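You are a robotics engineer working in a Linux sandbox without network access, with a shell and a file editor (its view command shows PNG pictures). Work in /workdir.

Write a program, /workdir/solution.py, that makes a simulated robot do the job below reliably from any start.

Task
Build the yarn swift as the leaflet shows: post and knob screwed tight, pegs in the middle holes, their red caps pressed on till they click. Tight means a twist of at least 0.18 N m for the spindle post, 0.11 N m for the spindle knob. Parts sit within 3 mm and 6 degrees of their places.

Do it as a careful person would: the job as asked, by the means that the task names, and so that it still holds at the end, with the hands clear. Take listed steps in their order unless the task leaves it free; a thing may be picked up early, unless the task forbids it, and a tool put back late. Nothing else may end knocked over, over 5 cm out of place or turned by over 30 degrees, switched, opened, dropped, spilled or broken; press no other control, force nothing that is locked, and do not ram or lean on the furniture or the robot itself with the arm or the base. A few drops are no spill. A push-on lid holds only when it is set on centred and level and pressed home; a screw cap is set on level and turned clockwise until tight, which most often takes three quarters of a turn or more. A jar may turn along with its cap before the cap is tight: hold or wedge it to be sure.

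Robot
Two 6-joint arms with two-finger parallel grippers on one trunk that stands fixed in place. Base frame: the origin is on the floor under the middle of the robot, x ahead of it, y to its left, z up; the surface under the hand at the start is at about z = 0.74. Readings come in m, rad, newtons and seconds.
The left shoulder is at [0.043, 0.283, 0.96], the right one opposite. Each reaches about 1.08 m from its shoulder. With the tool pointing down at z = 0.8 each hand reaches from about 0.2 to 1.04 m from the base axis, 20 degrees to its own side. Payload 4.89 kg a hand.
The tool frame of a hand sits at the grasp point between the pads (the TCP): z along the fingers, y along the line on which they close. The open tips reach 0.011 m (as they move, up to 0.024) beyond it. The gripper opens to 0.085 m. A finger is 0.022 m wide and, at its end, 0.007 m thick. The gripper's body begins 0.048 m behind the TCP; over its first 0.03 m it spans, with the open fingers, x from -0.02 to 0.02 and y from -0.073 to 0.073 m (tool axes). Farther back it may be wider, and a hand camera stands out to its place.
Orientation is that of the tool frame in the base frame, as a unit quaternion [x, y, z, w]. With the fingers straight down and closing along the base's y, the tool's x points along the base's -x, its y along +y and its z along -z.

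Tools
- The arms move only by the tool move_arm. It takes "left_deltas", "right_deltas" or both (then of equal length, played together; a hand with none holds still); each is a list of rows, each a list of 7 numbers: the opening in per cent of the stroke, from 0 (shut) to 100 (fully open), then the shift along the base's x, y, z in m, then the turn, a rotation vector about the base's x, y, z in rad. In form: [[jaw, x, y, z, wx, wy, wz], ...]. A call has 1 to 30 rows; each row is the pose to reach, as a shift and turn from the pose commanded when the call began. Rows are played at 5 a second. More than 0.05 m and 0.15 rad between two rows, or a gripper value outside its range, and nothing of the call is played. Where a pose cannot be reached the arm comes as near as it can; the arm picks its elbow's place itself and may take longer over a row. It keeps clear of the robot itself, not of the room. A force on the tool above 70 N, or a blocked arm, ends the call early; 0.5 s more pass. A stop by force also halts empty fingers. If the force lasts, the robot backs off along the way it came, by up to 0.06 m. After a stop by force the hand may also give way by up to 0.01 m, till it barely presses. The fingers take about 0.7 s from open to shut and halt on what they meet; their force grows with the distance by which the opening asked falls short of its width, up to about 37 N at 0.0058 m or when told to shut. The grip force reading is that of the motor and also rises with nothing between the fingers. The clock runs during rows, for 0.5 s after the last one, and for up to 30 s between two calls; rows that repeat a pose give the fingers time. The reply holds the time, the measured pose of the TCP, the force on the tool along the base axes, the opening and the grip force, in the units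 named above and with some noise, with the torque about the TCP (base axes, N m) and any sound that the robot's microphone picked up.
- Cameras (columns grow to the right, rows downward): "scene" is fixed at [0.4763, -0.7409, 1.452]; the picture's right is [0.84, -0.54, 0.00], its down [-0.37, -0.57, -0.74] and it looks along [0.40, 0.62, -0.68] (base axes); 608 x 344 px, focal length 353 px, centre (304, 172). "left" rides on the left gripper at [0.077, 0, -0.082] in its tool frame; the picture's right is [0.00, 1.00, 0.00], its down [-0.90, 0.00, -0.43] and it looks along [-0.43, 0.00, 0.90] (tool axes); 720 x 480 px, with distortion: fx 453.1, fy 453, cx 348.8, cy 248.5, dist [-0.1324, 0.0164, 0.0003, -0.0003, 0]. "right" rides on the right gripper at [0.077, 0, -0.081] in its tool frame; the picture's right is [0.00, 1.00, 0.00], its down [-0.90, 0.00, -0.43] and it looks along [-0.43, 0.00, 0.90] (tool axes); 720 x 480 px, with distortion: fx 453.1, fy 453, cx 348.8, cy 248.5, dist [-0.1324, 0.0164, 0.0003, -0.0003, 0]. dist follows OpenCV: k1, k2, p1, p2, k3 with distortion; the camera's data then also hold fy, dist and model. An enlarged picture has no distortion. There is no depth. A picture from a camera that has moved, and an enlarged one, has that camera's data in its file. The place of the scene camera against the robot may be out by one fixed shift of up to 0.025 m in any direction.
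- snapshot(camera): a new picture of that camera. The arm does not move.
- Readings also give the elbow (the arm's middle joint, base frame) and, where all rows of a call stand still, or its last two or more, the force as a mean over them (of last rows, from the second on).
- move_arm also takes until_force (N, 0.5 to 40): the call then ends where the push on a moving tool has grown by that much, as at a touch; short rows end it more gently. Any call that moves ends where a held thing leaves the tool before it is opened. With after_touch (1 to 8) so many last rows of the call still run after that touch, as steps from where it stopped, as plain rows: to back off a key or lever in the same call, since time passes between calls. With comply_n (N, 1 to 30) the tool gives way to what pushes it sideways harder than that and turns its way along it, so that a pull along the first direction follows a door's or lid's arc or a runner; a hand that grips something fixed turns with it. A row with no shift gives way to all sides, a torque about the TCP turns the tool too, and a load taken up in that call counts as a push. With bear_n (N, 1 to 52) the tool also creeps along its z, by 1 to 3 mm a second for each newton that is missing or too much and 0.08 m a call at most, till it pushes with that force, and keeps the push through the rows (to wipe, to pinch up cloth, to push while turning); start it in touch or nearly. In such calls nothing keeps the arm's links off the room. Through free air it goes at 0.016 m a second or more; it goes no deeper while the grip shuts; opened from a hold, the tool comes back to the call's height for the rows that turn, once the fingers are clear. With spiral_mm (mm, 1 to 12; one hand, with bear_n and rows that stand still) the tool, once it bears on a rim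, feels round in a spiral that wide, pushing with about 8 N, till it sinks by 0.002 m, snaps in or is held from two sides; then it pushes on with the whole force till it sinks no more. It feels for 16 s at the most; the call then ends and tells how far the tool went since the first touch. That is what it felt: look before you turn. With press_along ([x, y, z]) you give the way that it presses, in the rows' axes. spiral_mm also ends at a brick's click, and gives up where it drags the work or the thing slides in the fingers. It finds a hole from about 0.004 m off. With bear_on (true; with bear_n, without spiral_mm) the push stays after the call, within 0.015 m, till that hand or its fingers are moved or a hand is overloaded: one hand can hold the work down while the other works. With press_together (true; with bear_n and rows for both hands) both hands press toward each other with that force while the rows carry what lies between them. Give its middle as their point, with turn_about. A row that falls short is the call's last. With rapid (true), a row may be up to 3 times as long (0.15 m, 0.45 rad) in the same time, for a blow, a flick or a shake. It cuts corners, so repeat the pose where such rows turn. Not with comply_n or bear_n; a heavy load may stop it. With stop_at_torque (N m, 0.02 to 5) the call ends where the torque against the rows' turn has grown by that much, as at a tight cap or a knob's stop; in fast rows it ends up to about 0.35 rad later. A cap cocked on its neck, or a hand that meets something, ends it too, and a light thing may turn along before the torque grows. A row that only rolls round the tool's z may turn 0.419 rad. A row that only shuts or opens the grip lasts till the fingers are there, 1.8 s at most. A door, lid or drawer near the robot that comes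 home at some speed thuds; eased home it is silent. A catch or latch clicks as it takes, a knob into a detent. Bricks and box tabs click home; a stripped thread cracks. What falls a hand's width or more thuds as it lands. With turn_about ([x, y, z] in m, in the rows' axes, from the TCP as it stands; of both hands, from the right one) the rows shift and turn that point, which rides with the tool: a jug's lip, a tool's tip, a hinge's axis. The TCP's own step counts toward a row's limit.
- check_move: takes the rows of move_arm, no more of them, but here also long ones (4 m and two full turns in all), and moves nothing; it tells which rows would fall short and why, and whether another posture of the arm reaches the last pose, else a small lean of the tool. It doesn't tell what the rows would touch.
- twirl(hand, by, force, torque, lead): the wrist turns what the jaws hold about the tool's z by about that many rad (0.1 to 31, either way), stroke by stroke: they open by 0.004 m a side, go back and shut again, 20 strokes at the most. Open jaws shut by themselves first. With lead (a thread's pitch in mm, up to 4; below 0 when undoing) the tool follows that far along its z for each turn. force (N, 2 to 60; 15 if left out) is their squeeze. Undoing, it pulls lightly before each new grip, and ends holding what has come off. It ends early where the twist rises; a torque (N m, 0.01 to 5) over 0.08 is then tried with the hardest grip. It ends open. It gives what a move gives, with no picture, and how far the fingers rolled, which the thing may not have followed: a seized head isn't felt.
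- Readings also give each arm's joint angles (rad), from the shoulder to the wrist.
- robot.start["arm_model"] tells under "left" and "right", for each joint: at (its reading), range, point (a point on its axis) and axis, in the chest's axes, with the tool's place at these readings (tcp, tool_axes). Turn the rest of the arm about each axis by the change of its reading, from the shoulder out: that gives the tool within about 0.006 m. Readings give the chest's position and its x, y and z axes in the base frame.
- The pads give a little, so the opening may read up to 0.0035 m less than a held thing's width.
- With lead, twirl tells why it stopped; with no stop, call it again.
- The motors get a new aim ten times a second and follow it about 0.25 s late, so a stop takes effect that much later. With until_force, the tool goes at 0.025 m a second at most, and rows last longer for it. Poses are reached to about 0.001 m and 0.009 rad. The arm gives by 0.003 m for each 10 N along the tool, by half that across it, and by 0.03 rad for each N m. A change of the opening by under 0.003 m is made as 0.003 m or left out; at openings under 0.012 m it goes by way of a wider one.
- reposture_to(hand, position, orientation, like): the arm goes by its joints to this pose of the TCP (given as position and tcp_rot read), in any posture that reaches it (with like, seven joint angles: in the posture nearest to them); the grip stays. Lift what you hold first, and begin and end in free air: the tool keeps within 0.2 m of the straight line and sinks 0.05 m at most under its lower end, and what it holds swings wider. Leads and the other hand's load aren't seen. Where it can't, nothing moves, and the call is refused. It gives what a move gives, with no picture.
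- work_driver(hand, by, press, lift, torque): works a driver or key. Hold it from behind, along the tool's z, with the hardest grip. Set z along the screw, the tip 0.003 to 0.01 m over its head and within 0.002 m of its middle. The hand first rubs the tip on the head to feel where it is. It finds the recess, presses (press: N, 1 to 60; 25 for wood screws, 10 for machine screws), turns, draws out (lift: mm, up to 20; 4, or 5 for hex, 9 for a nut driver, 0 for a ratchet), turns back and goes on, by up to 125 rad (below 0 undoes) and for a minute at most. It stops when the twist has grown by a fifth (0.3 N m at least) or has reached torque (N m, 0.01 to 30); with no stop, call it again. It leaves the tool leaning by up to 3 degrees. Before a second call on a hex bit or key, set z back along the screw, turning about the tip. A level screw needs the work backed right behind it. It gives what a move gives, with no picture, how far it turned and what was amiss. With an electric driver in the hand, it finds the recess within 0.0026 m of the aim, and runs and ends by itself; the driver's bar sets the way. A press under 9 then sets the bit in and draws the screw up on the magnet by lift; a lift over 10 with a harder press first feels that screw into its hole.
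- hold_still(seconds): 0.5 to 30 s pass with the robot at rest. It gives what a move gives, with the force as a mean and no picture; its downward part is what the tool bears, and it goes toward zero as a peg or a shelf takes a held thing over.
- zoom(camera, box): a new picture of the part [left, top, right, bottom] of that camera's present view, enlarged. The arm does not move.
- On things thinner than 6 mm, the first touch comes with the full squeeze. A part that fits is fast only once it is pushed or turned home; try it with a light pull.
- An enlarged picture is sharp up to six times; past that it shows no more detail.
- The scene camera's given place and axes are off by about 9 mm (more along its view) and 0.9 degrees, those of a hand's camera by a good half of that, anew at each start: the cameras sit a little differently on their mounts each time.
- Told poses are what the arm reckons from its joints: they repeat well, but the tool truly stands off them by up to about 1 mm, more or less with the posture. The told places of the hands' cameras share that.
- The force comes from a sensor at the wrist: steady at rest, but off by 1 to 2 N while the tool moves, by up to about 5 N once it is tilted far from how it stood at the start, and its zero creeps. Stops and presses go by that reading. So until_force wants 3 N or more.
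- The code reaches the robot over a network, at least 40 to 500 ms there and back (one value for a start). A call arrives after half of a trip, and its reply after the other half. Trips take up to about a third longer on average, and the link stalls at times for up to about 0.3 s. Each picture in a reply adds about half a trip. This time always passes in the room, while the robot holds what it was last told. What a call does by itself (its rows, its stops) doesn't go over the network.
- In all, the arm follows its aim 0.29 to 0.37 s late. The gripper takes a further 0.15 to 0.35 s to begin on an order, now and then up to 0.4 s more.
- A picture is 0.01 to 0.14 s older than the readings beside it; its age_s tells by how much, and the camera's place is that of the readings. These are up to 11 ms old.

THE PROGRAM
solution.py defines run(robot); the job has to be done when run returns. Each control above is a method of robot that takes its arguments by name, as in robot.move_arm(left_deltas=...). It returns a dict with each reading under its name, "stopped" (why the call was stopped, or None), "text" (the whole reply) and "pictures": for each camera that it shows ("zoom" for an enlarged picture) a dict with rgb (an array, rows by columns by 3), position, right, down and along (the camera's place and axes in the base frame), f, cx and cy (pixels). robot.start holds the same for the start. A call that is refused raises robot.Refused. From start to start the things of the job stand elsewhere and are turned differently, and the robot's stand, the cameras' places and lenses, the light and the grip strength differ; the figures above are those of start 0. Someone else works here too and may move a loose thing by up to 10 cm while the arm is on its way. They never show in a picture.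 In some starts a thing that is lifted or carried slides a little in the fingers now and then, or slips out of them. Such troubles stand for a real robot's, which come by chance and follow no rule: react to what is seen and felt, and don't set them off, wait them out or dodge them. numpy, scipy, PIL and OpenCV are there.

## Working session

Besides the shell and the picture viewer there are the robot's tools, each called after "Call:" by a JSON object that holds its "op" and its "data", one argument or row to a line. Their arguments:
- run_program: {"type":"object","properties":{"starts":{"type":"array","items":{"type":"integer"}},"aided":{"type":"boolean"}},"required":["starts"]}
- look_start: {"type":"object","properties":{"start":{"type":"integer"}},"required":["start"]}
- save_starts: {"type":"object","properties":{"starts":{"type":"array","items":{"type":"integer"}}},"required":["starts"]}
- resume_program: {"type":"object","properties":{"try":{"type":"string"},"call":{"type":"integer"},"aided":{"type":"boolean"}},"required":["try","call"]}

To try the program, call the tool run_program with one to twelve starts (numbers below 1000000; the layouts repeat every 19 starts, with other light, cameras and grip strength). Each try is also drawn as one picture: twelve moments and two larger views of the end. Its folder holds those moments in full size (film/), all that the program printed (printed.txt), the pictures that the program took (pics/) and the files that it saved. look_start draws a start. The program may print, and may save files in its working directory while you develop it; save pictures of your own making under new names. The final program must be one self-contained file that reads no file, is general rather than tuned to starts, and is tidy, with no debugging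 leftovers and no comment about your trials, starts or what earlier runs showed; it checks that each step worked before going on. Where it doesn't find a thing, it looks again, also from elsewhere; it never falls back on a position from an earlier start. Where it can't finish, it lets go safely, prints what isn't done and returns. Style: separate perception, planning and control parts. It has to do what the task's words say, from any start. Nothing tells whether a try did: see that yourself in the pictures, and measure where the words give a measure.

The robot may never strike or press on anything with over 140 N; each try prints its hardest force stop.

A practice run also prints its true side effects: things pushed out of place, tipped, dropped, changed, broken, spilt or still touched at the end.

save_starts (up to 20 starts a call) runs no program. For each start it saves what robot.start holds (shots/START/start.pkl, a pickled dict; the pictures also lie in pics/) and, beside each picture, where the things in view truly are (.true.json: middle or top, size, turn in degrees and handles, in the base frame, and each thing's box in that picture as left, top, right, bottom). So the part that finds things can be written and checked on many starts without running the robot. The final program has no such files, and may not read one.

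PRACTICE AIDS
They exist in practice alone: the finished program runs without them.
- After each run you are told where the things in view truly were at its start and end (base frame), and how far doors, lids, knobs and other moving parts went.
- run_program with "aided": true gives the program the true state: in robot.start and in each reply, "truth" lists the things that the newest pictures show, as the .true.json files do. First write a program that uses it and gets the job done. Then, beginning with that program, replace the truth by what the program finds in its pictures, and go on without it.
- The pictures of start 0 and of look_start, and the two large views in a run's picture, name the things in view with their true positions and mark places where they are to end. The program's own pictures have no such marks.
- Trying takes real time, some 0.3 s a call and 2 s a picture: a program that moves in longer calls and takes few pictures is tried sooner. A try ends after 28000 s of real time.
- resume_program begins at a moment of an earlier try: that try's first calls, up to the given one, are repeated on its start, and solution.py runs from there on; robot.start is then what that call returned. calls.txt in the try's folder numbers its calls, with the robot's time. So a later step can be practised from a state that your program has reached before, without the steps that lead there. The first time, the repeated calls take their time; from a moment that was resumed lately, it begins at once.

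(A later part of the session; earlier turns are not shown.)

```bash
cd /workdir && cat src/d_control.py
```

```text
# ======================================================================================
# Control
# ======================================================================================

ROLL_RANGE = 2.8
THREAD_PITCH = 1 * MM
SQUEEZE = 8 * MM


class Hand:
    """One arm with its gripper and camera."""

    def __init__(self, robot, side):
        self.robot, self.side, self.arm = robot, side, Arm(side)
        self.mount = np.zeros(6)
        self.load, self.grasp = None, None
        self.sounds = ""
        self.read(robot.start)
        self.opening = min(self.width, JAW_STROKE)
        self.forget_aim()
        self.first_picture, self.first_tool = robot.start["pictures"][side], self.tool

    # Readings

    def read(self, reply):
        self.tool = pose(reply[self.side + "_position"], Rotation.from_quat(reply[self.side + "_tcp_rot"]).as_matrix())
        self.force = np.array(reply[self.side + "_contact_force"])
        self.torque = np.array(reply[self.side + "_wrist_torque"])
        self.width = reply[self.side + "_width"]
        self.sounds += reply.get("heard") or ""
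        if self.load is not None:
            self.load.frame = self.tool @ inverse(self.grasp.tool)

    def forget_aim(self):
        """Rows count from the commanded pose; where a call has moved that, take the measured one."""
        self.aim, self.aim_readings = self.tool.copy(), 1

    def refine_aim(self):
        """After a move through free air the measured pose tells a little more of the commanded one."""
        self.aim_readings = min(self.aim_readings + 1, 10)
        error = change_between(self.aim, self.tool)
        far_off = np.linalg.norm(error[:3]) > 3 * MM or np.linalg.norm(error[3:]) > 0.03
        self.aim = changed(self.aim, error / (1 if far_off else self.aim_readings))

    @property
    def posture(self):
        posture = self.arm.posture(self.tool, 0.6)
        if posture is None:
            raise Trouble(f"the {self.side} arm is in an unknown posture")
        return posture

    @property
    def pads(self):
        """The point between the pads, near their tips."""
        return to_world(self.tool, (0, 0, finger_reach(self.width) - 0.01))

    def carried(self):
        """Spheres for the gripper and its load, in the tool frame."""
        spheres = [hand_spheres(round(self.width, 3))]
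        if self.load is not None:
            spheres.append(placed_spheres(self.load.kind, inverse(self.grasp.tool)))
        return np.vstack(spheres)

    # Pictures

    def view_of(self, picture):
        return View(picture, self.mount, [solid.placed(self.tool) for solid in finger_solids(self.width)])

    def snapshot(self):
        return self.view_of(self.robot.snapshot(camera=self.side)["pictures"][self.side])

    def close_up(self, point, radius):
        """An enlarged picture of a ball about a point."""
        lens = View(self.first_picture, self.mount)
        local = to_world(self.first_tool, to_local(self.tool, point))
        half = np.clip(radius * lens.pixels_per_metre(local), lens.size[1] / 12, lens.size[1] / 2 - 1)
        half = half * lens.size / lens.size[1]
        middle = np.clip(lens.project(local), half, lens.size - half)
        corners = np.rint(np.concatenate([middle - half, middle + half])).astype(int).tolist()
        return self.view_of(self.robot.zoom(camera=self.side, box=corners)["pictures"]["zoom"])

    def views_of(self, part):
        """Close pictures of a part."""
        solids = SHAPES[part.kind].solids
        ends = [solid.frame[2, 3] + side * solid.half[2] for solid in solids for side in (-1, 1)]
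        middle = to_world(part.frame, (0, 0, (min(ends) + max(ends)) / 2))
        return [self.close_up(middle, max(np.ptp(ends) / 2 + 0.012, 0.033))] + ([self.snapshot()] if part.kind in BARS else [])

    # Moves

    def play(self, tools, **options):
        """Move through tool poses in one call; tell why it stopped early, if it did."""
        jaw = float(np.clip(100 * self.opening / JAW_STROKE, 0, 100))
        rows = [[jaw, *change_between(self.aim, tool).tolist()] for tool in tools]
        try:
            reply = self.robot.move_arm(**{self.side + "_deltas": rows}, **options)
        except self.robot.Refused as refusal:
            raise Trouble(f"a move was refused: {refusal}") from refusal
        self.read(reply)
        if reply["stopped"] and "on the row's line" in reply["stopped"]:
            line = tools[-1][:3, 3] - self.aim[:3, 3]
            self.aim = shifted(self.aim, line * ((self.tool[:3, 3] - self.aim[:3, 3]) @ line) / (line @ line + 1e-12))
        elif reply["stopped"] or "bear_n" in options:
            self.forget_aim()
        else:
            self.aim = tools[-1].copy()
        if self.load is not None and self.width < self.grasp.width - 5 * MM:
            part, self.load = self.load, None
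            part.state = "lost"
            raise Trouble(f"the {part.kind} left the {self.side} hand")
        return reply["stopped"]

    def follow(self, stops):
        """Go through postures in free air, starting and ending gently."""
        step, angle = (0.02, 0.08) if self.load is not None else (0.036, 0.125)
        way = stops[:1] + [posture for a, b in zip(stops, stops[1:]) for posture in self.arm.sweep(a, b, step, angle)]
        way = [(way[0] + way[1]) / 2, *way[1:-1], (way[-2] + way[-1]) / 2, way[-1], way[-1]]
        for first in range(0, len(way), 20):
            if stopped := self.play([self.arm.tool(posture) for posture in way[first:first + 20]]):
                raise Trouble(f"the {self.side} arm was stopped: {stopped}")
        self.refine_aim()

    def slide(self, goal, step=0.012, **options):
        """Go to a pose in a straight line; tell why the move stopped early, if it did."""
        step = max(step, np.linalg.norm(goal[:3, 3] - self.aim[:3, 3]) / 28)
        return self.play(line_between(self.aim, goal, step)[1:] + [goal], **options)

    def rise(self, height=HOVER, step=0.012):
        self.slide(hover_over(self.arm, self.aim, height), step)

    def lower(self, goal, start, end):
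        """Bring the load down from one height over a pose to another, or till it touches; tell the height reached."""
        self.slide(shifted(goal @ self.grasp.tool, UP * start))
        self.slide(shifted(goal @ self.grasp.tool, UP * end), 2 * MM, until_force=4)
        note(" lowered", (self.load.frame - goal)[:3, 3] * 1000, self.force, self.torque)
        return self.load.frame[2, 3] - goal[2, 3]

    def feel_for_hole(self, goal):
        """Circle with a light push till the load sinks; tell its height over a pose."""
        self.play([self.aim] * 5, bear_n=8, spiral_mm=3)
        note(" SPIRAL", (self.load.frame - goal)[:3, 3] * 1000, self.force, self.torque)
        return self.load.frame[2, 3] - goal[2, 3]

    def press_till_snap(self, most):
        """Push down step by step, till a snap is heard or the force is too high or grows no more."""
        idle, force = self.force[2], 0.0
        while "snap" not in self.sounds and force < most and self.aim[2, 3] > self.tool[2, 3] - 0.03:
            self.slide(shifted(self.aim, -UP * 2 * MM))
            before, force = force, self.force[2] - idle
            note(" press", self.tool[2, 3] * 1000, force)
            if force < before + 0.8 and (before > 8 or self.tool[2, 3] < TABLE_Z + 0.17):
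                break

    # The grip

    def set_jaws(self, opening):
        self.opening = opening
        self.play([self.aim] * 2)

    def grip(self, width):
        """Shut the fingers hard; tell whether they found this width."""
        self.set_jaws(width - SQUEEZE)
        return -4 * MM < self.width - width < 2 * MM

    def take_on(self, part, grasp):
        """Count a gripped part as the load; the pads have drawn it to their middle and set it square."""
        pads = to_local(self.tool, self.pads)
        change = inverse(self.tool) @ grasp.at(part.frame)
        rotation = turn((0, 1, 0), np.arctan2(change[0, 2], change[2, 2]))
        between_pads = pose(to_world(change, pads) * (1, 0, 1) - rotation @ pads, rotation)
        self.load, self.grasp = part, grasp
        part.origin, part.state = part.frame, "held"
        self.hold_at(self.tool @ between_pads @ inverse(grasp.tool))

    def hold_at(self, frame):
        self.load.frame, self.grasp = frame, replace(self.grasp, tool=inverse(frame) @ self.tool)

    def let_go(self, frame):
        """Leave the load at a pose and open the fingers."""
        part, self.load = self.load, None
        part.settle(frame)
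        self.set_jaws(self.grasp.width + RELEASE_PLAY)

    # Screwing

    def roll_to(self, roll, step, **options):
        """Turn about the tool's own axis; tell why the turn stopped early, if it did."""
        angle = roll - self.posture[5]
        angles = np.linspace(0, angle, min(int(abs(angle) / step) + 2, 30))[1:]
        return self.play([self.aim @ upright(0, 0, 0, a) for a in (*angles, angle)], **options)

    def regrip(self, point, roll):
        """Open, turn the wrist to a roll and shut again with the tool at a point."""
        self.set_jaws(self.grasp.width + 0.01)
        self.slide(shifted(self.aim, UP * 8 * MM))
        self.forget_aim()
        self.roll_to(roll, 0.4)
        self.refine_aim()
        self.slide(pose(point, self.aim[:3, :3]))
        if not self.grip(self.grasp.width):
            raise Trouble("what is being screwed has left the fingers")

    def tighten(self, twist):
        """Turn on in small steps until a twist is felt; tell the greatest one."""
        idle, felt = self.torque[2], 0.0
        self.slide(shifted(self.aim, -UP * 3 * MM))
        for _ in range(24):
            self.play([self.aim @ upright(0, 0, 0, 0.05)] * 3)
            felt = max(felt, self.torque[2] - idle)
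            note(" tighten", self.posture[5], self.torque[2] - idle, self.force)
            if felt > twist:
                break
        return felt

    def screw(self, run, twist):
        """Screw down what the fingers hold, by about a run, until it resists with more than a twist.

        The push during each stroke pins the work to the table.
        """
        start, travel = self.tool[:3, 3], 0.0
        while travel < run + 3 * MM:
            roll = self.posture[5]
            resists = self.roll_to(ROLL_RANGE, 0.2, bear_n=8, stop_at_torque=0.08)
            travel += (self.posture[5] - roll) / (2 * np.pi) * THREAD_PITCH
            note(" stroke", bool(resists), travel * 1000, (self.tool[:3, 3] - start) * 1000, self.force, self.torque)
            if resists:
                self.regrip(start - UP * travel, -1.0)
                if self.tighten(1.5 * twist) > 1.2 * twist:
                    return
                travel += 0.2 * THREAD_PITCH
            self.regrip(start - UP * travel, -ROLL_RANGE)
        raise Trouble("the thread does not come tight")
```

```bash
cd /workdir && cat src/e_job.py; cat exp/note.py exp/go.py
```

```text
# ======================================================================================
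# The job
# ======================================================================================

# Rounds of places to look at the table from: x, distance to the arm's own side, z, and the tool's tilt.
SURVEY_ROUNDS = (((0.62, 0.50, 1.17, 0.0), (0.78, 0.50, 1.17, 0.1), (0.78, 0.14, 1.17, 0.1), (0.62, 0.14, 1.17, 0.0)),
                 ((0.50, 0.32, 1.10, 0.3), (0.70, 0.66, 1.12, 0.2), (0.88, 0.60, 1.12, 0.4), (0.88, 0.32, 1.15, 0.4),
                  (0.70, 0.00, 1.12, 0.4)))
# Looks at the washers: the tool's lean, tilt and roll, its distance, and how far it stands aside.
CALIBRATION_LOOKS = ((0, 0, 0, 0.24, 0.10), (0, 0, 0, 0.24, -0.10), (0.35, 0, 0, 0.15, 0), (0, 0, 1.5, 0.14, 0),
                     (0, 0, 0, 0.14, 0), (0, 0, -1.5, 0.14, 0), (-0.35, 0, 0, 0.15, 0), (0, 0.25, 0, 0.18, 0))
# The heights over its place to which a part is lowered, and below which it has found its way in.
LOWERING = {"post": (-3 * MM, 7.5 * MM), "knob": (-3 * MM, 7.5 * MM), "washer": (-3 * MM, 3 * MM),
            "peg": (0.7 * MM, 3 * MM), "cap": (-13 * MM, -4 * MM)}
MOST_TROUBLES = 14


class Workshop:
    """The hands at the table: how they get about and how they look at things."""

    def __init__(self, robot):
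        self.hands = {side: Hand(robot, side) for side in ("left", "right")}
        self.scene = Scene()
        self.planner = Planner(self.scene, [hand.arm for hand in self.hands.values()])

    def travel(self, hand, tool, opening=None, parking=True):
        """Take a hand through free air to a pose, with the other one out of the way."""
        goal = hand.arm.posture(tool, 0.05)
        if goal is None:
            raise Trouble(f"a pose is out of the {hand.side} arm's reach")
        other = next(other for other in self.hands.values() if other is not hand)
        if parking:
            self.park(other)
        room = self.planner.room(more=arm_as_solids(other.arm, other.posture, other.width))
        opening = opening or hand.opening
        carried = hand.carried() if hand.load else np.vstack([hand.carried(), hand_spheres(round(opening, 3))])
        stops = room.route(hand.arm, hand.posture, goal, carried)
        if stops is None:
            raise Trouble(f"there is no free way for the {hand.side} arm")
        hand.opening = opening
        hand.follow(stops)

    def park(self, hand):
        rest = pose((0.50, 0.52 * hand.arm.sign, 1.10), TOOL_DOWN)
        if np.linalg.norm(hand.tool[:3, 3] - rest[:3, 3]) > 0.02:
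            self.travel(hand, rest, parking=False)

    def wide_views(self, hand, stops):
        views = []
        for x, y, z, tilt in stops:
            self.travel(hand, pose((x, y * hand.arm.sign, z), tool_rotation(0, tilt)))
            if hand.opening < JAW_STROKE - MM:
                hand.set_jaws(JAW_STROKE)
            views.append(hand.snapshot())
        return views

    def calibrate(self, hand, washers):
        """Look at the washers from several sides to learn how the hand's camera sits; give their poses."""
        views = []
        for farther in (0.0, 0.03):
            middle = (washers[0][:3, 3] + washers[1][:3, 3]) / 2
            for lean, tilt, roll, distance, aside in CALIBRATION_LOOKS:
                for slant in np.arange(0, 0.8, 0.1):
                    rotation = tool_rotation(hand.arm.bearing(middle), slant + tilt) @ turn((1, 0, 0), lean) @ turn(UP, roll)
                    tool = pose(middle - rotation @ (0.02, aside, distance + farther), rotation)
                    if posture_cost(hand.arm, tool) < 0.6:
                        self.travel(hand, tool)
                        views.append(hand.close_up(middle, 0.062))
                        break
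            mount, found, support = calibrate(views, washers, hand.mount)
            note(hand.side, mount * 1000, [w[:3, 3] * 1000 for w in found], support)
            if support > 0.5:
                hand.mount = mount
                return found
        raise Trouble(f"the {hand.side} camera could not be calibrated")

    def first_look(self):
        """Find the washers, calibrate the cameras on them, and then find everything else."""
        views, washers = {side: [] for side in self.hands}, []
        for stops in SURVEY_ROUNDS:
            for side, hand in self.hands.items():
                views[side] += self.wide_views(hand, stops)
            every = views["left"] + views["right"]
            if not washers and len(found := find_washers(every)) == 2:
                self.scene.leaflet, washers = find_leaflet(every), found
                for side in ("right", "left"):
                    washers = self.calibrate(self.hands[side], washers)
                    for view in views[side]:
                        view.mount_on(self.hands[side].mount)
            if washers:
                find_fixtures(self.scene, every, washers)
                find_lost(self.scene, every)
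                if not self.scene.in_state("lost"):
                    return
        raise Trouble("not found: " + ", ".join(part.kind for part in self.scene.in_state("lost")))

    def survey(self):
        """Look over the whole table again, and from further places where something is missing."""
        views = []
        for stops in SURVEY_ROUNDS:
            for hand in self.hands.values():
                views += self.wide_views(hand, stops)
                hand.sounds = ""
            update_scene(self.scene, views)
            note("survey lost", [p.kind for p in self.scene.in_state("lost")])
            if not self.scene.in_state("lost"):
                return

    def check_load(self, hand):
        frame = locate_load(hand.views_of(hand.load), hand.load, hand.tool, hand.pads)
        if frame is None:
            raise Trouble(f"the {hand.load.kind} does not sit right between the fingers")
        hand.hold_at(frame)


class Builder(Workshop):
    """Carries out the planner's moves until the swift stands."""

    # Taking and leaving parts

    def grip(self, hand, move):
        """Go over a part, look where it is exactly, come down and shut the fingers on it."""
        part, grasp = move.part, move.grasp
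        note("PICK", part.kind, "seat" if move.seat else "by", hand.side, grasp.cost, move.cost, part.frame[:3, 3], hand.arm.posture(grasp.at(part.frame)))
        self.travel(hand, hover_over(hand.arm, grasp.at(part.frame), HOVER), grasp.opening)
        frame = locate_part(self.scene, hand.views_of(part), part)
        if frame is None:
            raise Trouble(f"the {part.kind} is not where it was")
        part.frame, tool = frame, grasp.at(frame)
        hand.slide(hover_over(hand.arm, tool, 0.05))
        stopped = hand.slide(tool, 5 * MM, until_force=6)
        note(" down", stopped, (hand.tool - tool)[:3, 3] * 1000)
        if stopped and hand.tool[2, 3] > tool[2, 3] + 2 * MM or not hand.grip(grasp.width):
            hand.set_jaws(grasp.opening)
            raise Trouble(f"the {part.kind} could not be gripped")
        note(" closed", hand.width * 1000, hand.force)

    def leave(self, hand, frame):
        hand.let_go(frame)
        hand.rise()
        hand.refine_aim()

    def drag(self, hand, move):
        """Pull a bar over the table, or turn the swift's arms."""
        error = move.part.frame @ inverse(move.drag[0])
        tools = drag_tools(move.grasp, [error @ frame for frame in move.drag])
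        stopped = hand.play(tools[1:] + tools[-1:], until_force=15)
        note(" dragged", stopped, hand.force)
        if move.seat is None:
            move.part.frame = error @ move.goal
        else:
            self.scene.move_swift(self.scene.base, error @ move.goal @ inverse(move.seat.place))
        hand.set_jaws(move.grasp.width + RELEASE_PLAY)
        if stopped:
            raise Trouble(f"the {move.part.kind} met something")
        hand.rise()

    def set_down(self, hand, goal, sure=True):
        """Put the load on the table or into its rack; when not sure, leave it wherever it touches."""
        kind = hand.load.kind
        self.travel(hand, hover_over(hand.arm, goal @ hand.grasp.tool, 0.045))
        if sure:
            self.check_load(hand)
        short = hand.lower(goal, 0.035, -3 * MM)
        if kind == "peg" and short > 3 * MM:
            short = hand.feel_for_hole(goal)
        if short > 4 * MM and sure:
            raise Trouble(f"something is in the way of the {kind}")
        self.leave(hand, shifted(goal, (hand.load.frame - goal)[:3, 3] * (1, 1, 0)))

    # Putting parts into the swift

    def bring(self, hand, seat, twin):
        """Take the load over its seat and look at both; give the pose that it has to take."""
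        scene, room = self.scene, self.planner.room()
        over = shifted(scene.place_of(seat) @ twin @ hand.grasp.tool, UP * (seat.entry + 0.02))
        asides = [(0, 0.06, 0), (0, -0.06, 0)] if seat.kind in BARS else [(-0.03, 0, 0), (-0.015, 0, 0)]
        looks = [shifted(over, over[:3, :3] @ aside * (1, 1, 0)) for aside in asides]
        self.travel(hand, next((look for look in looks if room.gap_along(hand.arm, [look, over], hand.carried()) > 5 * MM), over))
        self.check_load(hand)
        refit_swift(scene, [hand.snapshot()], hand.load.solids())
        view = hand.close_up(mouth_of(scene, seat), 0.035 if seat.kind == "upper base" else 0.02)
        place = locate_seat(scene, view, seat, hand.load.solids())
        if place is None:
            raise Trouble(f"the seat of the {seat.kind} is not where it was")
        tool = place @ twin @ hand.grasp.tool
        askew = seat.kind in TWISTS and (flat_distance(tool, place) > 2.5 * MM or tool[2, 2] > -0.999)
        if askew or room.gap_along(hand.arm, [shifted(tool, UP * 6 * MM)], hand_spheres(round(hand.width, 3))) < 0:
            raise Trouble(f"the {seat.kind} has to be gripped anew")
        hand.slide(shifted(tool, UP * (seat.entry + 0.02)))
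        return place @ twin

    def insert(self, hand, move):
        """Lower the load into its seat, looking again where it misses; give its goal and its height over that."""
        seat = move.seat
        twin = pose(rotation=(inverse(self.scene.place_of(seat)) @ move.goal)[:3, :3])
        end, found = LOWERING.get(seat.kind, (-3 * MM, 2 * MM))
        for _ in range(3):
            goal = self.bring(hand, seat, twin)
            short = hand.lower(goal, seat.entry + 5 * MM, end)
            for _ in range(0 if seat.kind in ("peg", "cap") else 2):
                short = hand.feel_for_hole(goal) if short > found else short
            if seat.kind not in ("peg", "cap") and short < seat.entry:
                shift = (hand.load.frame - goal)[:3, 3] * (1, 1, 0)
                self.scene.move_swift(shifted(self.scene.base, shift), shifted(self.scene.rotor, shift))
            if short < found:
                return goal, short
            hand.rise(seat.entry + 0.02 - short, 3 * MM)
        raise Trouble(f"the {seat.kind} does not go into its seat")

    def screw_on(self, hand, seat, short):
        part, hand.load = hand.load, None
        part.settle(shifted(self.scene.place_of(seat), UP * short))
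        try:
            hand.screw(short, TWISTS[part.kind])
        finally:
            hand.set_jaws(hand.grasp.width + RELEASE_PLAY)
        hand.rise()

    def snap_on(self, hand, goal):
        """Press a cap home: between the fingers as far as they hold it, and then with their tips from above.

        The swift's arms rock under the push, so the hand eases back before it lets go.
        """
        level = goal @ hand.grasp.tool
        hand.press_till_snap(16)
        hand.slide(level, 1.5 * MM)
        self.leave(hand, goal)
        if "snap" not in hand.sounds:
            hand.set_jaws(0.0)
            on_top = pose(to_world(goal, (0, 0, CAP_HEIGHT)) - level[:3, 2] * finger_reach(0.0), level[:3, :3])
            hand.slide(shifted(on_top, UP * 6 * MM))
            hand.slide(shifted(on_top, -UP * 13 * MM), 2 * MM, until_force=4)
            hand.press_till_snap(42)
            hand.slide(shifted(on_top, UP * 4 * MM), 1.5 * MM)
            hand.rise(0.03)
            hand.set_jaws(hand.grasp.width + RELEASE_PLAY)
        if "snap" not in hand.sounds:
            raise Trouble("a cap does not click")

    def fit(self, hand, move):
        """Build the load into the swift and look that it sits there."""
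        part, seat = move.part, move.seat
        hand.sounds = ""
        if seat.kind == "lower base":
            self.set_down(hand, move.goal)
            self.scene.move_swift(part.frame, part.frame)
        else:
            goal, short = self.insert(hand, move)
            if seat.kind in TWISTS:
                self.screw_on(hand, seat, short)
            elif seat.kind == "cap":
                self.snap_on(hand, goal)
            else:
                self.leave(hand, goal)
        self.scene.fill(seat, part)
        frame = locate_part(self.scene, hand.views_of(part), part)
        if frame is None or flat_distance(frame, part.frame) > 5 * MM:
            raise Trouble(f"the {part.kind} is not seen in its seat")

    # The course of the job

    def advance(self):
        move = self.planner.next_move()
        hand = self.hands[move.arm.side]
        self.grip(hand, move)
        if move.drag:
            self.drag(hand, move)
            return
        hand.take_on(move.part, move.grasp)
        hand.rise()
        self.check_load(hand)
        if move.seat is None:
            self.set_down(hand, move.goal)
        else:
            self.fit(hand, move)
        if "thud" in hand.sounds:
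            raise Trouble("something fell")

    def empty_hands(self):
        """Draw the hands up out of the work and put back what they hold."""
        for hand in self.hands.values():
            if hand.tool[2, 3] < TABLE_Z + 0.25:
                hand.rise(step=6 * MM)
            if hand.load is not None:
                move = self.planner.put_back(hand.arm, hand.load, hand.grasp)
                self.set_down(hand, hand.load.origin if move is None else move.goal, sure=False)

    def build(self):
        """Work through the leaflet; after any trouble, and once at the end, look at everything anew."""
        unsure, checked, troubles = False, False, 0
        for _ in range(120):
            try:
                if unsure:
                    self.empty_hands()
                    self.survey()
                    unsure, checked = False, True
                elif self.scene.open_seats():
                    checked = False
                    self.advance()
                elif checked:
                    return
                else:
                    unsure = True
            except Trouble as trouble:
                print("Looking again:", trouble)
                note("TROUBLE", trouble)
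                unsure, troubles = True, troubles + 1
                if troubles > MOST_TROUBLES:
                    break
            save_state(self)
        raise Trouble("the job does not get on")

    def stand_clear(self):
        self.empty_hands()
        for hand in self.hands.values():
            self.park(hand)


def run(robot):
    builder = Builder(robot)
    try:
        builder.first_look()
        builder.scene.move_swift(*[builder.planner.choose_site()] * 2)
        builder.build()
        print("The swift is built.")
    except Trouble as trouble:
        missing = [seat.kind for seat in builder.scene.seats if seat.part is None]
        print(f"Stopped, as {trouble}. Not in place: {', '.join(missing)}.")
    try:
        builder.stand_clear()
    except Trouble as trouble:
        print(f"The hands could not be parked, as {trouble}.")

import pickle, base64, traceback, time, zlib
np.set_printoptions(suppress=True,precision=2,linewidth=200)
class Spy:
    calls=0; t=0
    def __init__(self,robot): self._r=robot; self.start=robot.start; self.Refused=robot.Refused
    def __getattr__(self,name):
        f=getattr(self._r,name)
        def g(**k):
            r=f(**k); Spy.calls+=1; Spy.t=r.get('time_s',Spy.t)
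            if r.get('heard'): note('  HEARD',r['heard'])
            if r.get('stopped') and not ({'until_force','bear_n'}&set(k)): note('  STOPPED',r['stopped'])
            return r
        return g
def note(*a):
    with open('log.txt','a') as f: print(Spy.calls,*[round(float(x),3) if isinstance(x,(float,np.floating)) else x for x in a],file=f)
def save_state(w):
    c=w.scene
    st=dict(calls=Spy.calls,parts=[(p.frame,p.state,p.origin) for p in c.parts],seats=[None if s.part is None else c.parts.index(s.part) for s in c.seats],
      leaf=None if c.leaflet is None else (c.leaflet.frame,c.leaflet.half),
      plain={k:v for k,v in vars(c).items() if isinstance(v,(np.ndarray,float,int,bool,str,type(None)))},
      hands={s:dict(mount=h.mount,aim=h.aim,opening=h.opening,aim_readings=h.aim_readings,first_tool=h.first_tool,
         first_picture={k:(v if k!='rgb' else np.zeros_like(v)) for k,v in h.first_picture.items()},
         load=None if h.load is None else c.parts.index(h.load),grasp=None if h.grasp is None else dict(vars(h.grasp))) for s,h in w.hands.items()})
    open(f'state_{Spy.calls}.z','wb').write(zlib.compress(pickle.dumps(st))); note('STATE',round(Spy.t))
def load_state(robot,blob):
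    st=pickle.loads(zlib.decompress(base64.b64decode(blob))); robot.start.setdefault('pictures',{})
    for s in st['hands']: robot.start['pictures'][s]=st['hands'][s]['first_picture']
    w=Builder(robot); c=w.scene; Spy.calls=st['calls']; vars(c).update(st['plain'])
    for p,(f,s,o) in zip(c.parts,st['parts']): p.frame,p.state,p.origin=f,s,o
    for s,i in zip(c.seats,st['seats']): s.part=None if i is None else c.parts[i]
    c.leaflet=None if st['leaf'] is None else Solid(*st['leaf'])
    for s,d in st['hands'].items():
        h=w.hands[s]; vars(h).update(d); h.load=None if d['load'] is None else c.parts[d['load']]; h.grasp=None if d['grasp'] is None else Grasp(**d['grasp'])
    return w
def begin(robot):
    robot=Spy(robot)
    if 'BLOB' in globals(): return load_state(robot,BLOB)
    w=Builder(robot); w.first_look(); w.scene.move_swift(*[w.planner.choose_site()]*2); note('site',w.scene.base[:2,3],yaw_of(w.scene.base)); save_state(w); return w
MOST_TROUBLES=5
def run(robot):
    try:
        w=begin(robot)
        try: w.build(); note('BUILT'); print('BUILT')
        except Trouble as e: note('GAVE UP',e)
        w.stand_clear()
    except Exception: note('CRASH',traceback.format_exc()); print(traceback.format_exc()[-600:])
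```

```bash
cd /workdir && sed -n 1,330p src/c_planning.py
```

```text
# ======================================================================================
# Planning
# ======================================================================================

TOOL_DOWN = np.diag([-1.0, 1.0, -1.0])


def tool_rotation(yaw, tilt=0.0):
    """Fingers down with the camera on the side opposite to yaw, then tilted to point toward yaw."""
    return turn(UP, yaw) @ turn((0, 1, 0), -tilt) @ TOOL_DOWN


class Arm:
    """Kinematics of one arm in its elbow-up posture.

    A posture is: heading, shoulder, elbow, the wrist's pitch and side lean, and the tool's roll.
    """
    UPPER, FOREARM, OFFSET, WRIST, TOOL = 0.425, 0.392, 0.1333, 0.0997, 0.242
    LOW = np.array([-2.0, -0.9, 0.30, -0.9, -1.15, -2.98])
    HIGH = np.array([2.0, 1.6, 2.65, 1.4, 1.15, 2.98])

    def __init__(self, side):
        self.side = side
        self.sign = 1 if side == "left" else -1
        self.shoulder = np.array([0.06, 0.42 * self.sign, 0.96])

    def bearing(self, point):
        """The heading of the arm's plane when its wrist is over a point."""
        x, y = point[:2] - self.shoulder[:2]
        return np.arctan2(y, x) + self.sign * np.arcsin(self.OFFSET / max(np.hypot(x, y), self.OFFSET))

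    def posture(self, tool, slack=0.0):
        """The posture that puts the tool at a pose, or None; slack widens the joints' limits."""
        wrist = tool[:3, 3] - self.TOOL * tool[:3, 2]
        bearing = self.bearing(wrist)
        outward, across = heading(bearing), heading(bearing + np.pi / 2)
        pitch = np.arctan2(tool[:3, 2] @ outward, -tool[2, 2])
        link = outward * np.cos(pitch) + UP * np.sin(pitch)
        reach = wrist - self.WRIST * link - self.shoulder
        far, high = reach @ outward, reach[2]
        cosine = (far ** 2 + high ** 2 - self.UPPER ** 2 - self.FOREARM ** 2) / (2 * self.UPPER * self.FOREARM)
        if abs(cosine) > 1:
            return None
        elbow = np.arccos(cosine)
        shoulder = np.arctan2(far, high) - np.arctan2(self.FOREARM * np.sin(elbow), self.UPPER + self.FOREARM * cosine)
        lean = np.arcsin(np.clip(tool[:3, 2] @ across, -1, 1))
        roll = np.arctan2(link @ tool[:3, 1], -link @ tool[:3, 0])
        posture = np.array([bearing, shoulder, elbow, pitch, lean, roll])
        return posture if ((posture > self.LOW - slack) & (posture < self.HIGH + slack)).all() else None

    def skeleton(self, posture):
        """The tool's pose, and the links as (one end, other end, radius)."""
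        bearing, shoulder, elbow, pitch, lean, roll = posture
        outward, inward = heading(bearing), -self.sign * heading(bearing + np.pi / 2)
        knee = self.shoulder + self.UPPER * (outward * np.sin(shoulder) + UP * np.cos(shoulder))
        joint = knee + self.FOREARM * (outward * np.sin(shoulder + elbow) + UP * np.cos(shoulder + elbow))
        link = outward * np.cos(pitch) + UP * np.sin(pitch)
        wrist = joint + self.OFFSET * inward + self.WRIST * link
        rotation = tool_rotation(bearing, pitch) @ turn((1, 0, 0), -lean) @ turn(UP, roll)
        links = [(self.shoulder + 0.137 * inward, knee + 0.137 * inward, 0.075), (knee, joint, 0.060),
                 (joint - 0.02 * inward, joint + self.OFFSET * inward, 0.055),
                 (wrist - (self.WRIST + 0.02) * link, wrist, 0.052),
                 (wrist - 0.025 * rotation[:, 2], wrist + 0.07 * rotation[:, 2], 0.048)]
        return pose(wrist + self.TOOL * rotation[:, 2], rotation), links

    def tool(self, posture):
        return self.skeleton(posture)[0]

    def spheres(self, posture, carried):
        """Spheres for the links and for what the tool carries, in the base frame."""
        tool, links = self.skeleton(posture)
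        rows = [np.column_stack([to_world(tool, carried[:, :3]), carried[:, 3]])]
        for start, end, radius in links:
            centres = np.linspace(start, end, int(np.linalg.norm(end - start) / 0.04) + 2)
            rows.append(np.column_stack([centres, np.full(len(centres), radius)]))
        return np.vstack(rows)

    def sweep(self, start, end, step, angle):
        """Postures on the way from one to another, in steps that the tool keeps within."""
        a, middle, b = (self.tool(p) for p in (start, (start + end) / 2, end))
        length = np.linalg.norm(middle[:3, 3] - a[:3, 3]) + np.linalg.norm(b[:3, 3] - middle[:3, 3])
        change = end - start
        swing = max(np.linalg.norm([*change[3:5], change[5] - change[0]]), abs(change[5]), abs(change[0]))
        count = int(max(length / step, swing / angle)) + 1
        return np.linspace(start, end, count + 1)[1:]


@functools.lru_cache(maxsize=None)
def hand_spheres(opening):
    return np.vstack([solid.spheres() for solid in finger_solids(opening) + HAND_BODY])


@functools.lru_cache(maxsize=None)
def part_spheres(kind):
    return np.vstack([solid.spheres() for solid in SHAPES[kind].solids])


def placed_spheres(kind, frame):
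    spheres = part_spheres(kind)
    return np.column_stack([to_world(frame, spheres[:, :3]), spheres[:, 3]])


def clearance(spheres, solids, enough=0.03):
    """The least gap between spheres and solids, counted up to 'enough'."""
    least = enough
    low, high = (spheres[:, :3] - spheres[:, 3:]).min(0), (spheres[:, :3] + spheres[:, 3:]).max(0)
    for solid in solids:
        extent = abs(solid.frame[:3, :3]) @ solid.half + least
        if ((solid.frame[:3, 3] + extent > low) & (solid.frame[:3, 3] - extent < high)).all():
            least = min(least, (solid.distance(spheres[:, :3]) - spheres[:, 3]).min())
    return least


class Room:
    """What an arm has to keep clear of."""

    def __init__(self, solids, table_edge):
        self.solids, self.table_edge = list(solids), table_edge

    def gap(self, arm, posture, carried):
        """The least gap to things; the table counts with a bonus, as its height is known well."""
        spheres = arm.spheres(posture, carried)
        over = spheres[spheres[:, 0] + spheres[:, 3] > self.table_edge]
        above = (over[:, 2] - over[:, 3]).min(initial=np.inf) - TABLE_Z
        return clearance(spheres, self.solids) if above > 0.5 * MM else -1.0

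    def gap_along(self, arm, tools, carried):
        """The least gap over some tool poses; below zero where one is out of reach."""
        postures = [arm.posture(tool) for tool in tools]
        if any(posture is None for posture in postures) or np.ptp(postures, axis=0).max() > 1.5:
            return -1.0
        least = np.inf
        for posture in postures:
            least = min(least, self.gap(arm, posture, carried))
            if least < 0:
                break
        return least

    def route(self, arm, start, end, carried):
        """Postures to pass through from start to end, as low as things allow, or None.

        The gap asked for is less near an end that itself lies close to something.
        """
        solids = self.solids + [box((self.table_edge, -1.0, 0.6), (1.6, 1.0, TABLE_Z))]
        ends = [(arm.tool(posture)[:3, 3], clearance(arm.spheres(posture, carried), solids)) for posture in (start, end)]

        def free(posture):
            point = arm.tool(posture)[:3, 3]
            need = min(gap - MM + 0.2 * max(np.linalg.norm(point - place) - 0.08, 0) for place, gap in ends)
            return clearance(arm.spheres(posture, carried), solids) > min(need, 0.012)

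        hub = arm.posture(pose((0.62, 0.25 * arm.sign, 1.08), TOOL_DOWN))
        for via_hub, height in itertools.product((False, True), (0, 0.84, 0.89, 0.94, 1.0, 1.06, 1.13)):
            rise, fall = raised(arm, start, height), raised(arm, end, height)
            if rise is None or fall is None:
                continue
            stops = rise + ([np.append(hub[:5], (start[5] + end[5]) / 2)] if via_hub else []) + fall[::-1]
            if all(free(posture) for a, b in zip(stops, stops[1:]) for posture in arm.sweep(a, b, 0.015, 0.07)):
                return stops
        return None


def raised(arm, posture, height):
    """Postures that lift the tool to a height, drawing it in where the reach asks for that."""
    stops, tool = [posture], arm.tool(posture)
    while tool[2, 3] < height - MM:
        tool = shifted(tool, UP * min(0.06, height - tool[2, 3]))
        for _ in range(12):
            if arm.posture(tool, 0.03) is not None:
                break
            tool = shifted(tool, -0.01 * heading(posture[0]))
        else:
            return None
        stops.append(arm.posture(tool, 0.03))
    return stops


def arm_as_solids(arm, posture, opening):
    tool, links = arm.skeleton(posture)
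    solids = [solid.placed(tool) for solid in finger_solids(opening) + HAND_BODY]
    for start, end, radius in links:
        length = np.linalg.norm(end - start)
        rotation = Rotation.align_vectors([end - start], [UP])[0].as_matrix()
        solids.append(cylinder(radius, -radius, length + radius).placed(pose(start, rotation)))
    return solids


# --------------------------------------------------------------------------------------
# Grasps
# --------------------------------------------------------------------------------------

@dataclass
class Grasp:
    tool: np.ndarray        # the tool's pose in the frame of the held part
    width: float
    opening: float          # of the jaws while they come down
    cost: float
    tip: np.ndarray = field(default_factory=pose)       # how the part tips as leaning fingers shut on it

    def at(self, frame):
        """The tool's pose to take a part that rests at a frame."""
        return frame @ self.tip @ self.tool


# Width between the pads, height of the grip's middle, and lowest height of the finger tips.
GRIPS = {"lower base": (BASE_WIDTH, 0.012, 0.003), "upper base": (BASE_WIDTH, 0.012, 0.003),
         "lower arm": (ARM_WIDTH, 0.010, 0.002), "upper arm": (ARM_WIDTH, 0.010, 0.002),
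         "post": (0.028, 0.033, 0.024), "washer": (0.028, 0.0015, -0.0015), "spacer": (0.036, 0.006, 0.0015),
         "knob": (0.030, 0.016, 0.008), "peg": (0.015, 0.048, 0.036), "cap": (0.024, 0.010, 0.003)}
TILTS = (0.0, 0.15, -0.15, 0.3, -0.3)
WIDE_TILTS = TILTS + (0.45, -0.45, 0.6, -0.6, 0.72)
STEEP_TILTS = (0.6, 0.7, 0.8, 0.9, 1.0)
LEANS = (0.0, 0.1, -0.1, 0.2, -0.2)
BAR_OFFSETS = (0.038, -0.038, 0.055, -0.055)
RELEASE_PLAY = 9 * MM


def pinch(point, yaw, tilt, width, lowest):
    """The tool pose whose pads close on a point while their corners stay above a height."""
    rotation = tool_rotation(yaw, tilt)
    toward_corner = np.clip(0.012 * tilt, -6 * MM, 6 * MM)
    spare = point[2] - lowest - (FINGER_HALF_WIDTH - abs(toward_corner)) * abs(np.sin(tilt))
    depth = min(spare / np.cos(tilt), 0.014)
    return pose(point - rotation @ (toward_corner, 0, finger_reach(width) - depth), rotation)


def fits_hand(kind, grasp):
    solids = [solid.placed(inverse(grasp.tool)) for solid in SHAPES[kind].solids]
    return clearance(hand_spheres(round(grasp.width + RELEASE_PLAY, 3)), solids) > 3 * MM


def twins(kind, frame):
    """Poses in which a part looks the same as in the given one."""
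    count = 2 if kind in BARS else 24
    return [frame @ upright(0, 0, 0, yaw) for yaw in np.arange(count) * 2 * np.pi / count]


@functools.lru_cache(maxsize=None)
def upright_grasps(kind, tilts, offsets=(0.0,), leans=(0.0,), floor=-1.0):
    """Ways to take a part that stands as it should, with the finger tips above a floor.

    An offset puts a bar's middle toward the camera; a lean tips the bar over one of its long edges.
    """
    width, height, lowest = GRIPS[kind]
    grasps = []
    for tilt, offset, lean, play in itertools.product(tilts, offsets, leans, (0.016, RELEASE_PLAY)):
        cost = 2 * abs(tilt) + 12 * abs(offset) + 8 * abs(lean) + 0.4 * (offset < 0) + 0.3 * (play < 0.012)
        tool = pinch(np.array([offset, 0, height + 0.013 * abs(lean)]), 0, tilt, width,
                     max(lowest, floor) + 0.013 * abs(lean))
        edge = pose((0, -np.sign(lean) * width / 2, 0))
        tip = edge @ pose(rotation=turn((1, 0, 0), lean)) @ inverse(edge)
        if fits_hand(kind, Grasp(tool, width, width + play, cost)):
            grasps += [Grasp(twin @ tool, width, width + play, cost, twin @ tip @ inverse(twin))
                       for twin in twins(kind, np.eye(4))]
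    return grasps


def toppled_grasps(part):
    """Ways to take a turned part that does not stand, such that the wrist can turn it further up."""
    width, height, _ = GRIPS[part.kind]
    point = to_world(part.frame, (0, 0, {"post": 0.024}.get(part.kind, height)))
    toward_foot = np.arctan2(-part.frame[1, 2], -part.frame[0, 2])
    yaws = np.arange(12) * np.pi / 6 if part.frame[2, 2] < -0.98 else [toward_foot]
    grasps = []
    for yaw, tilt, flip, play in itertools.product(yaws, STEEP_TILTS, (1, -1), (0.02, RELEASE_PLAY)):
        tool = pinch(point, yaw + (0 if flip > 0 else np.pi), flip * tilt, width, TABLE_Z + 2 * MM)
        grasps.append(Grasp(inverse(part.frame) @ tool, width, width + play, 0.5 * (play < 0.012)))
    return [grasp for grasp in grasps if fits_hand(part.kind, grasp)]


def stands(part):
    return part.frame[2, 2] > 0.95


def table_floor(part):
    """The table's height under an upright part, with a little to spare."""
    return round(max(TABLE_Z - part.frame[2, 3] + 0.8 * MM, -5 * MM), 4)


def grasps_to_seat(part):
    """Grasps that are exact enough to put a part into the swift with."""
    if not stands(part):
        return toppled_grasps(part) if part.kind == "peg" else []
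    if part.kind == "lower base":
        return grasps_to_table(part)
    if part.kind in BARS:
        return upright_grasps(part.kind, TILTS, BAR_OFFSETS)
    return upright_grasps(part.kind, TILTS[:1] if part.kind in TWISTS else TILTS, floor=table_floor(part))


def grasps_to_table(part):
    if not stands(part):
        return toppled_grasps(part)
    if part.kind in BARS:
        return upright_grasps(part.kind, WIDE_TILTS, (0.0,) + BAR_OFFSETS, LEANS)
    return upright_grasps(part.kind, WIDE_TILTS, floor=table_floor(part))


def grasps_to_drag(part):
    end = BARS[part.kind][0] / 2 - 0.015
    return upright_grasps(part.kind, (0.0, 0.3, -0.3, 0.6, -0.6), tuple(end * np.array([0.5, 0.75, 1, -0.5, -0.75, -1])),
                          LEANS + (0.3, -0.3))


# --------------------------------------------------------------------------------------
# Picking and placing
# --------------------------------------------------------------------------------------

HOVER = 0.055
LEAST_GAP = 2.5 * MM


def posture_cost(arm, tool):
    """How awkward a pose is for an arm; infinite where it is out of reach."""
    posture = arm.posture(tool)
    if posture is None:
        return np.inf
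    _, _, elbow, _, lean, roll = np.abs(posture)
    return 0.15 * roll + 0.3 * lean + 1.5 * max(0, 0.75 - elbow) + max(0, roll - 2.6)


def hover_over(arm, tool, height):
    """The pose from which the tool comes down, drawn in a little where the reach asks for that."""
    hover = shifted(tool, UP * height)
    for _ in range(3):
        if arm.posture(hover) is None:
            hover = shifted(hover, -4 * MM * heading(arm.bearing(tool[:3, 3])))
    return hover
```

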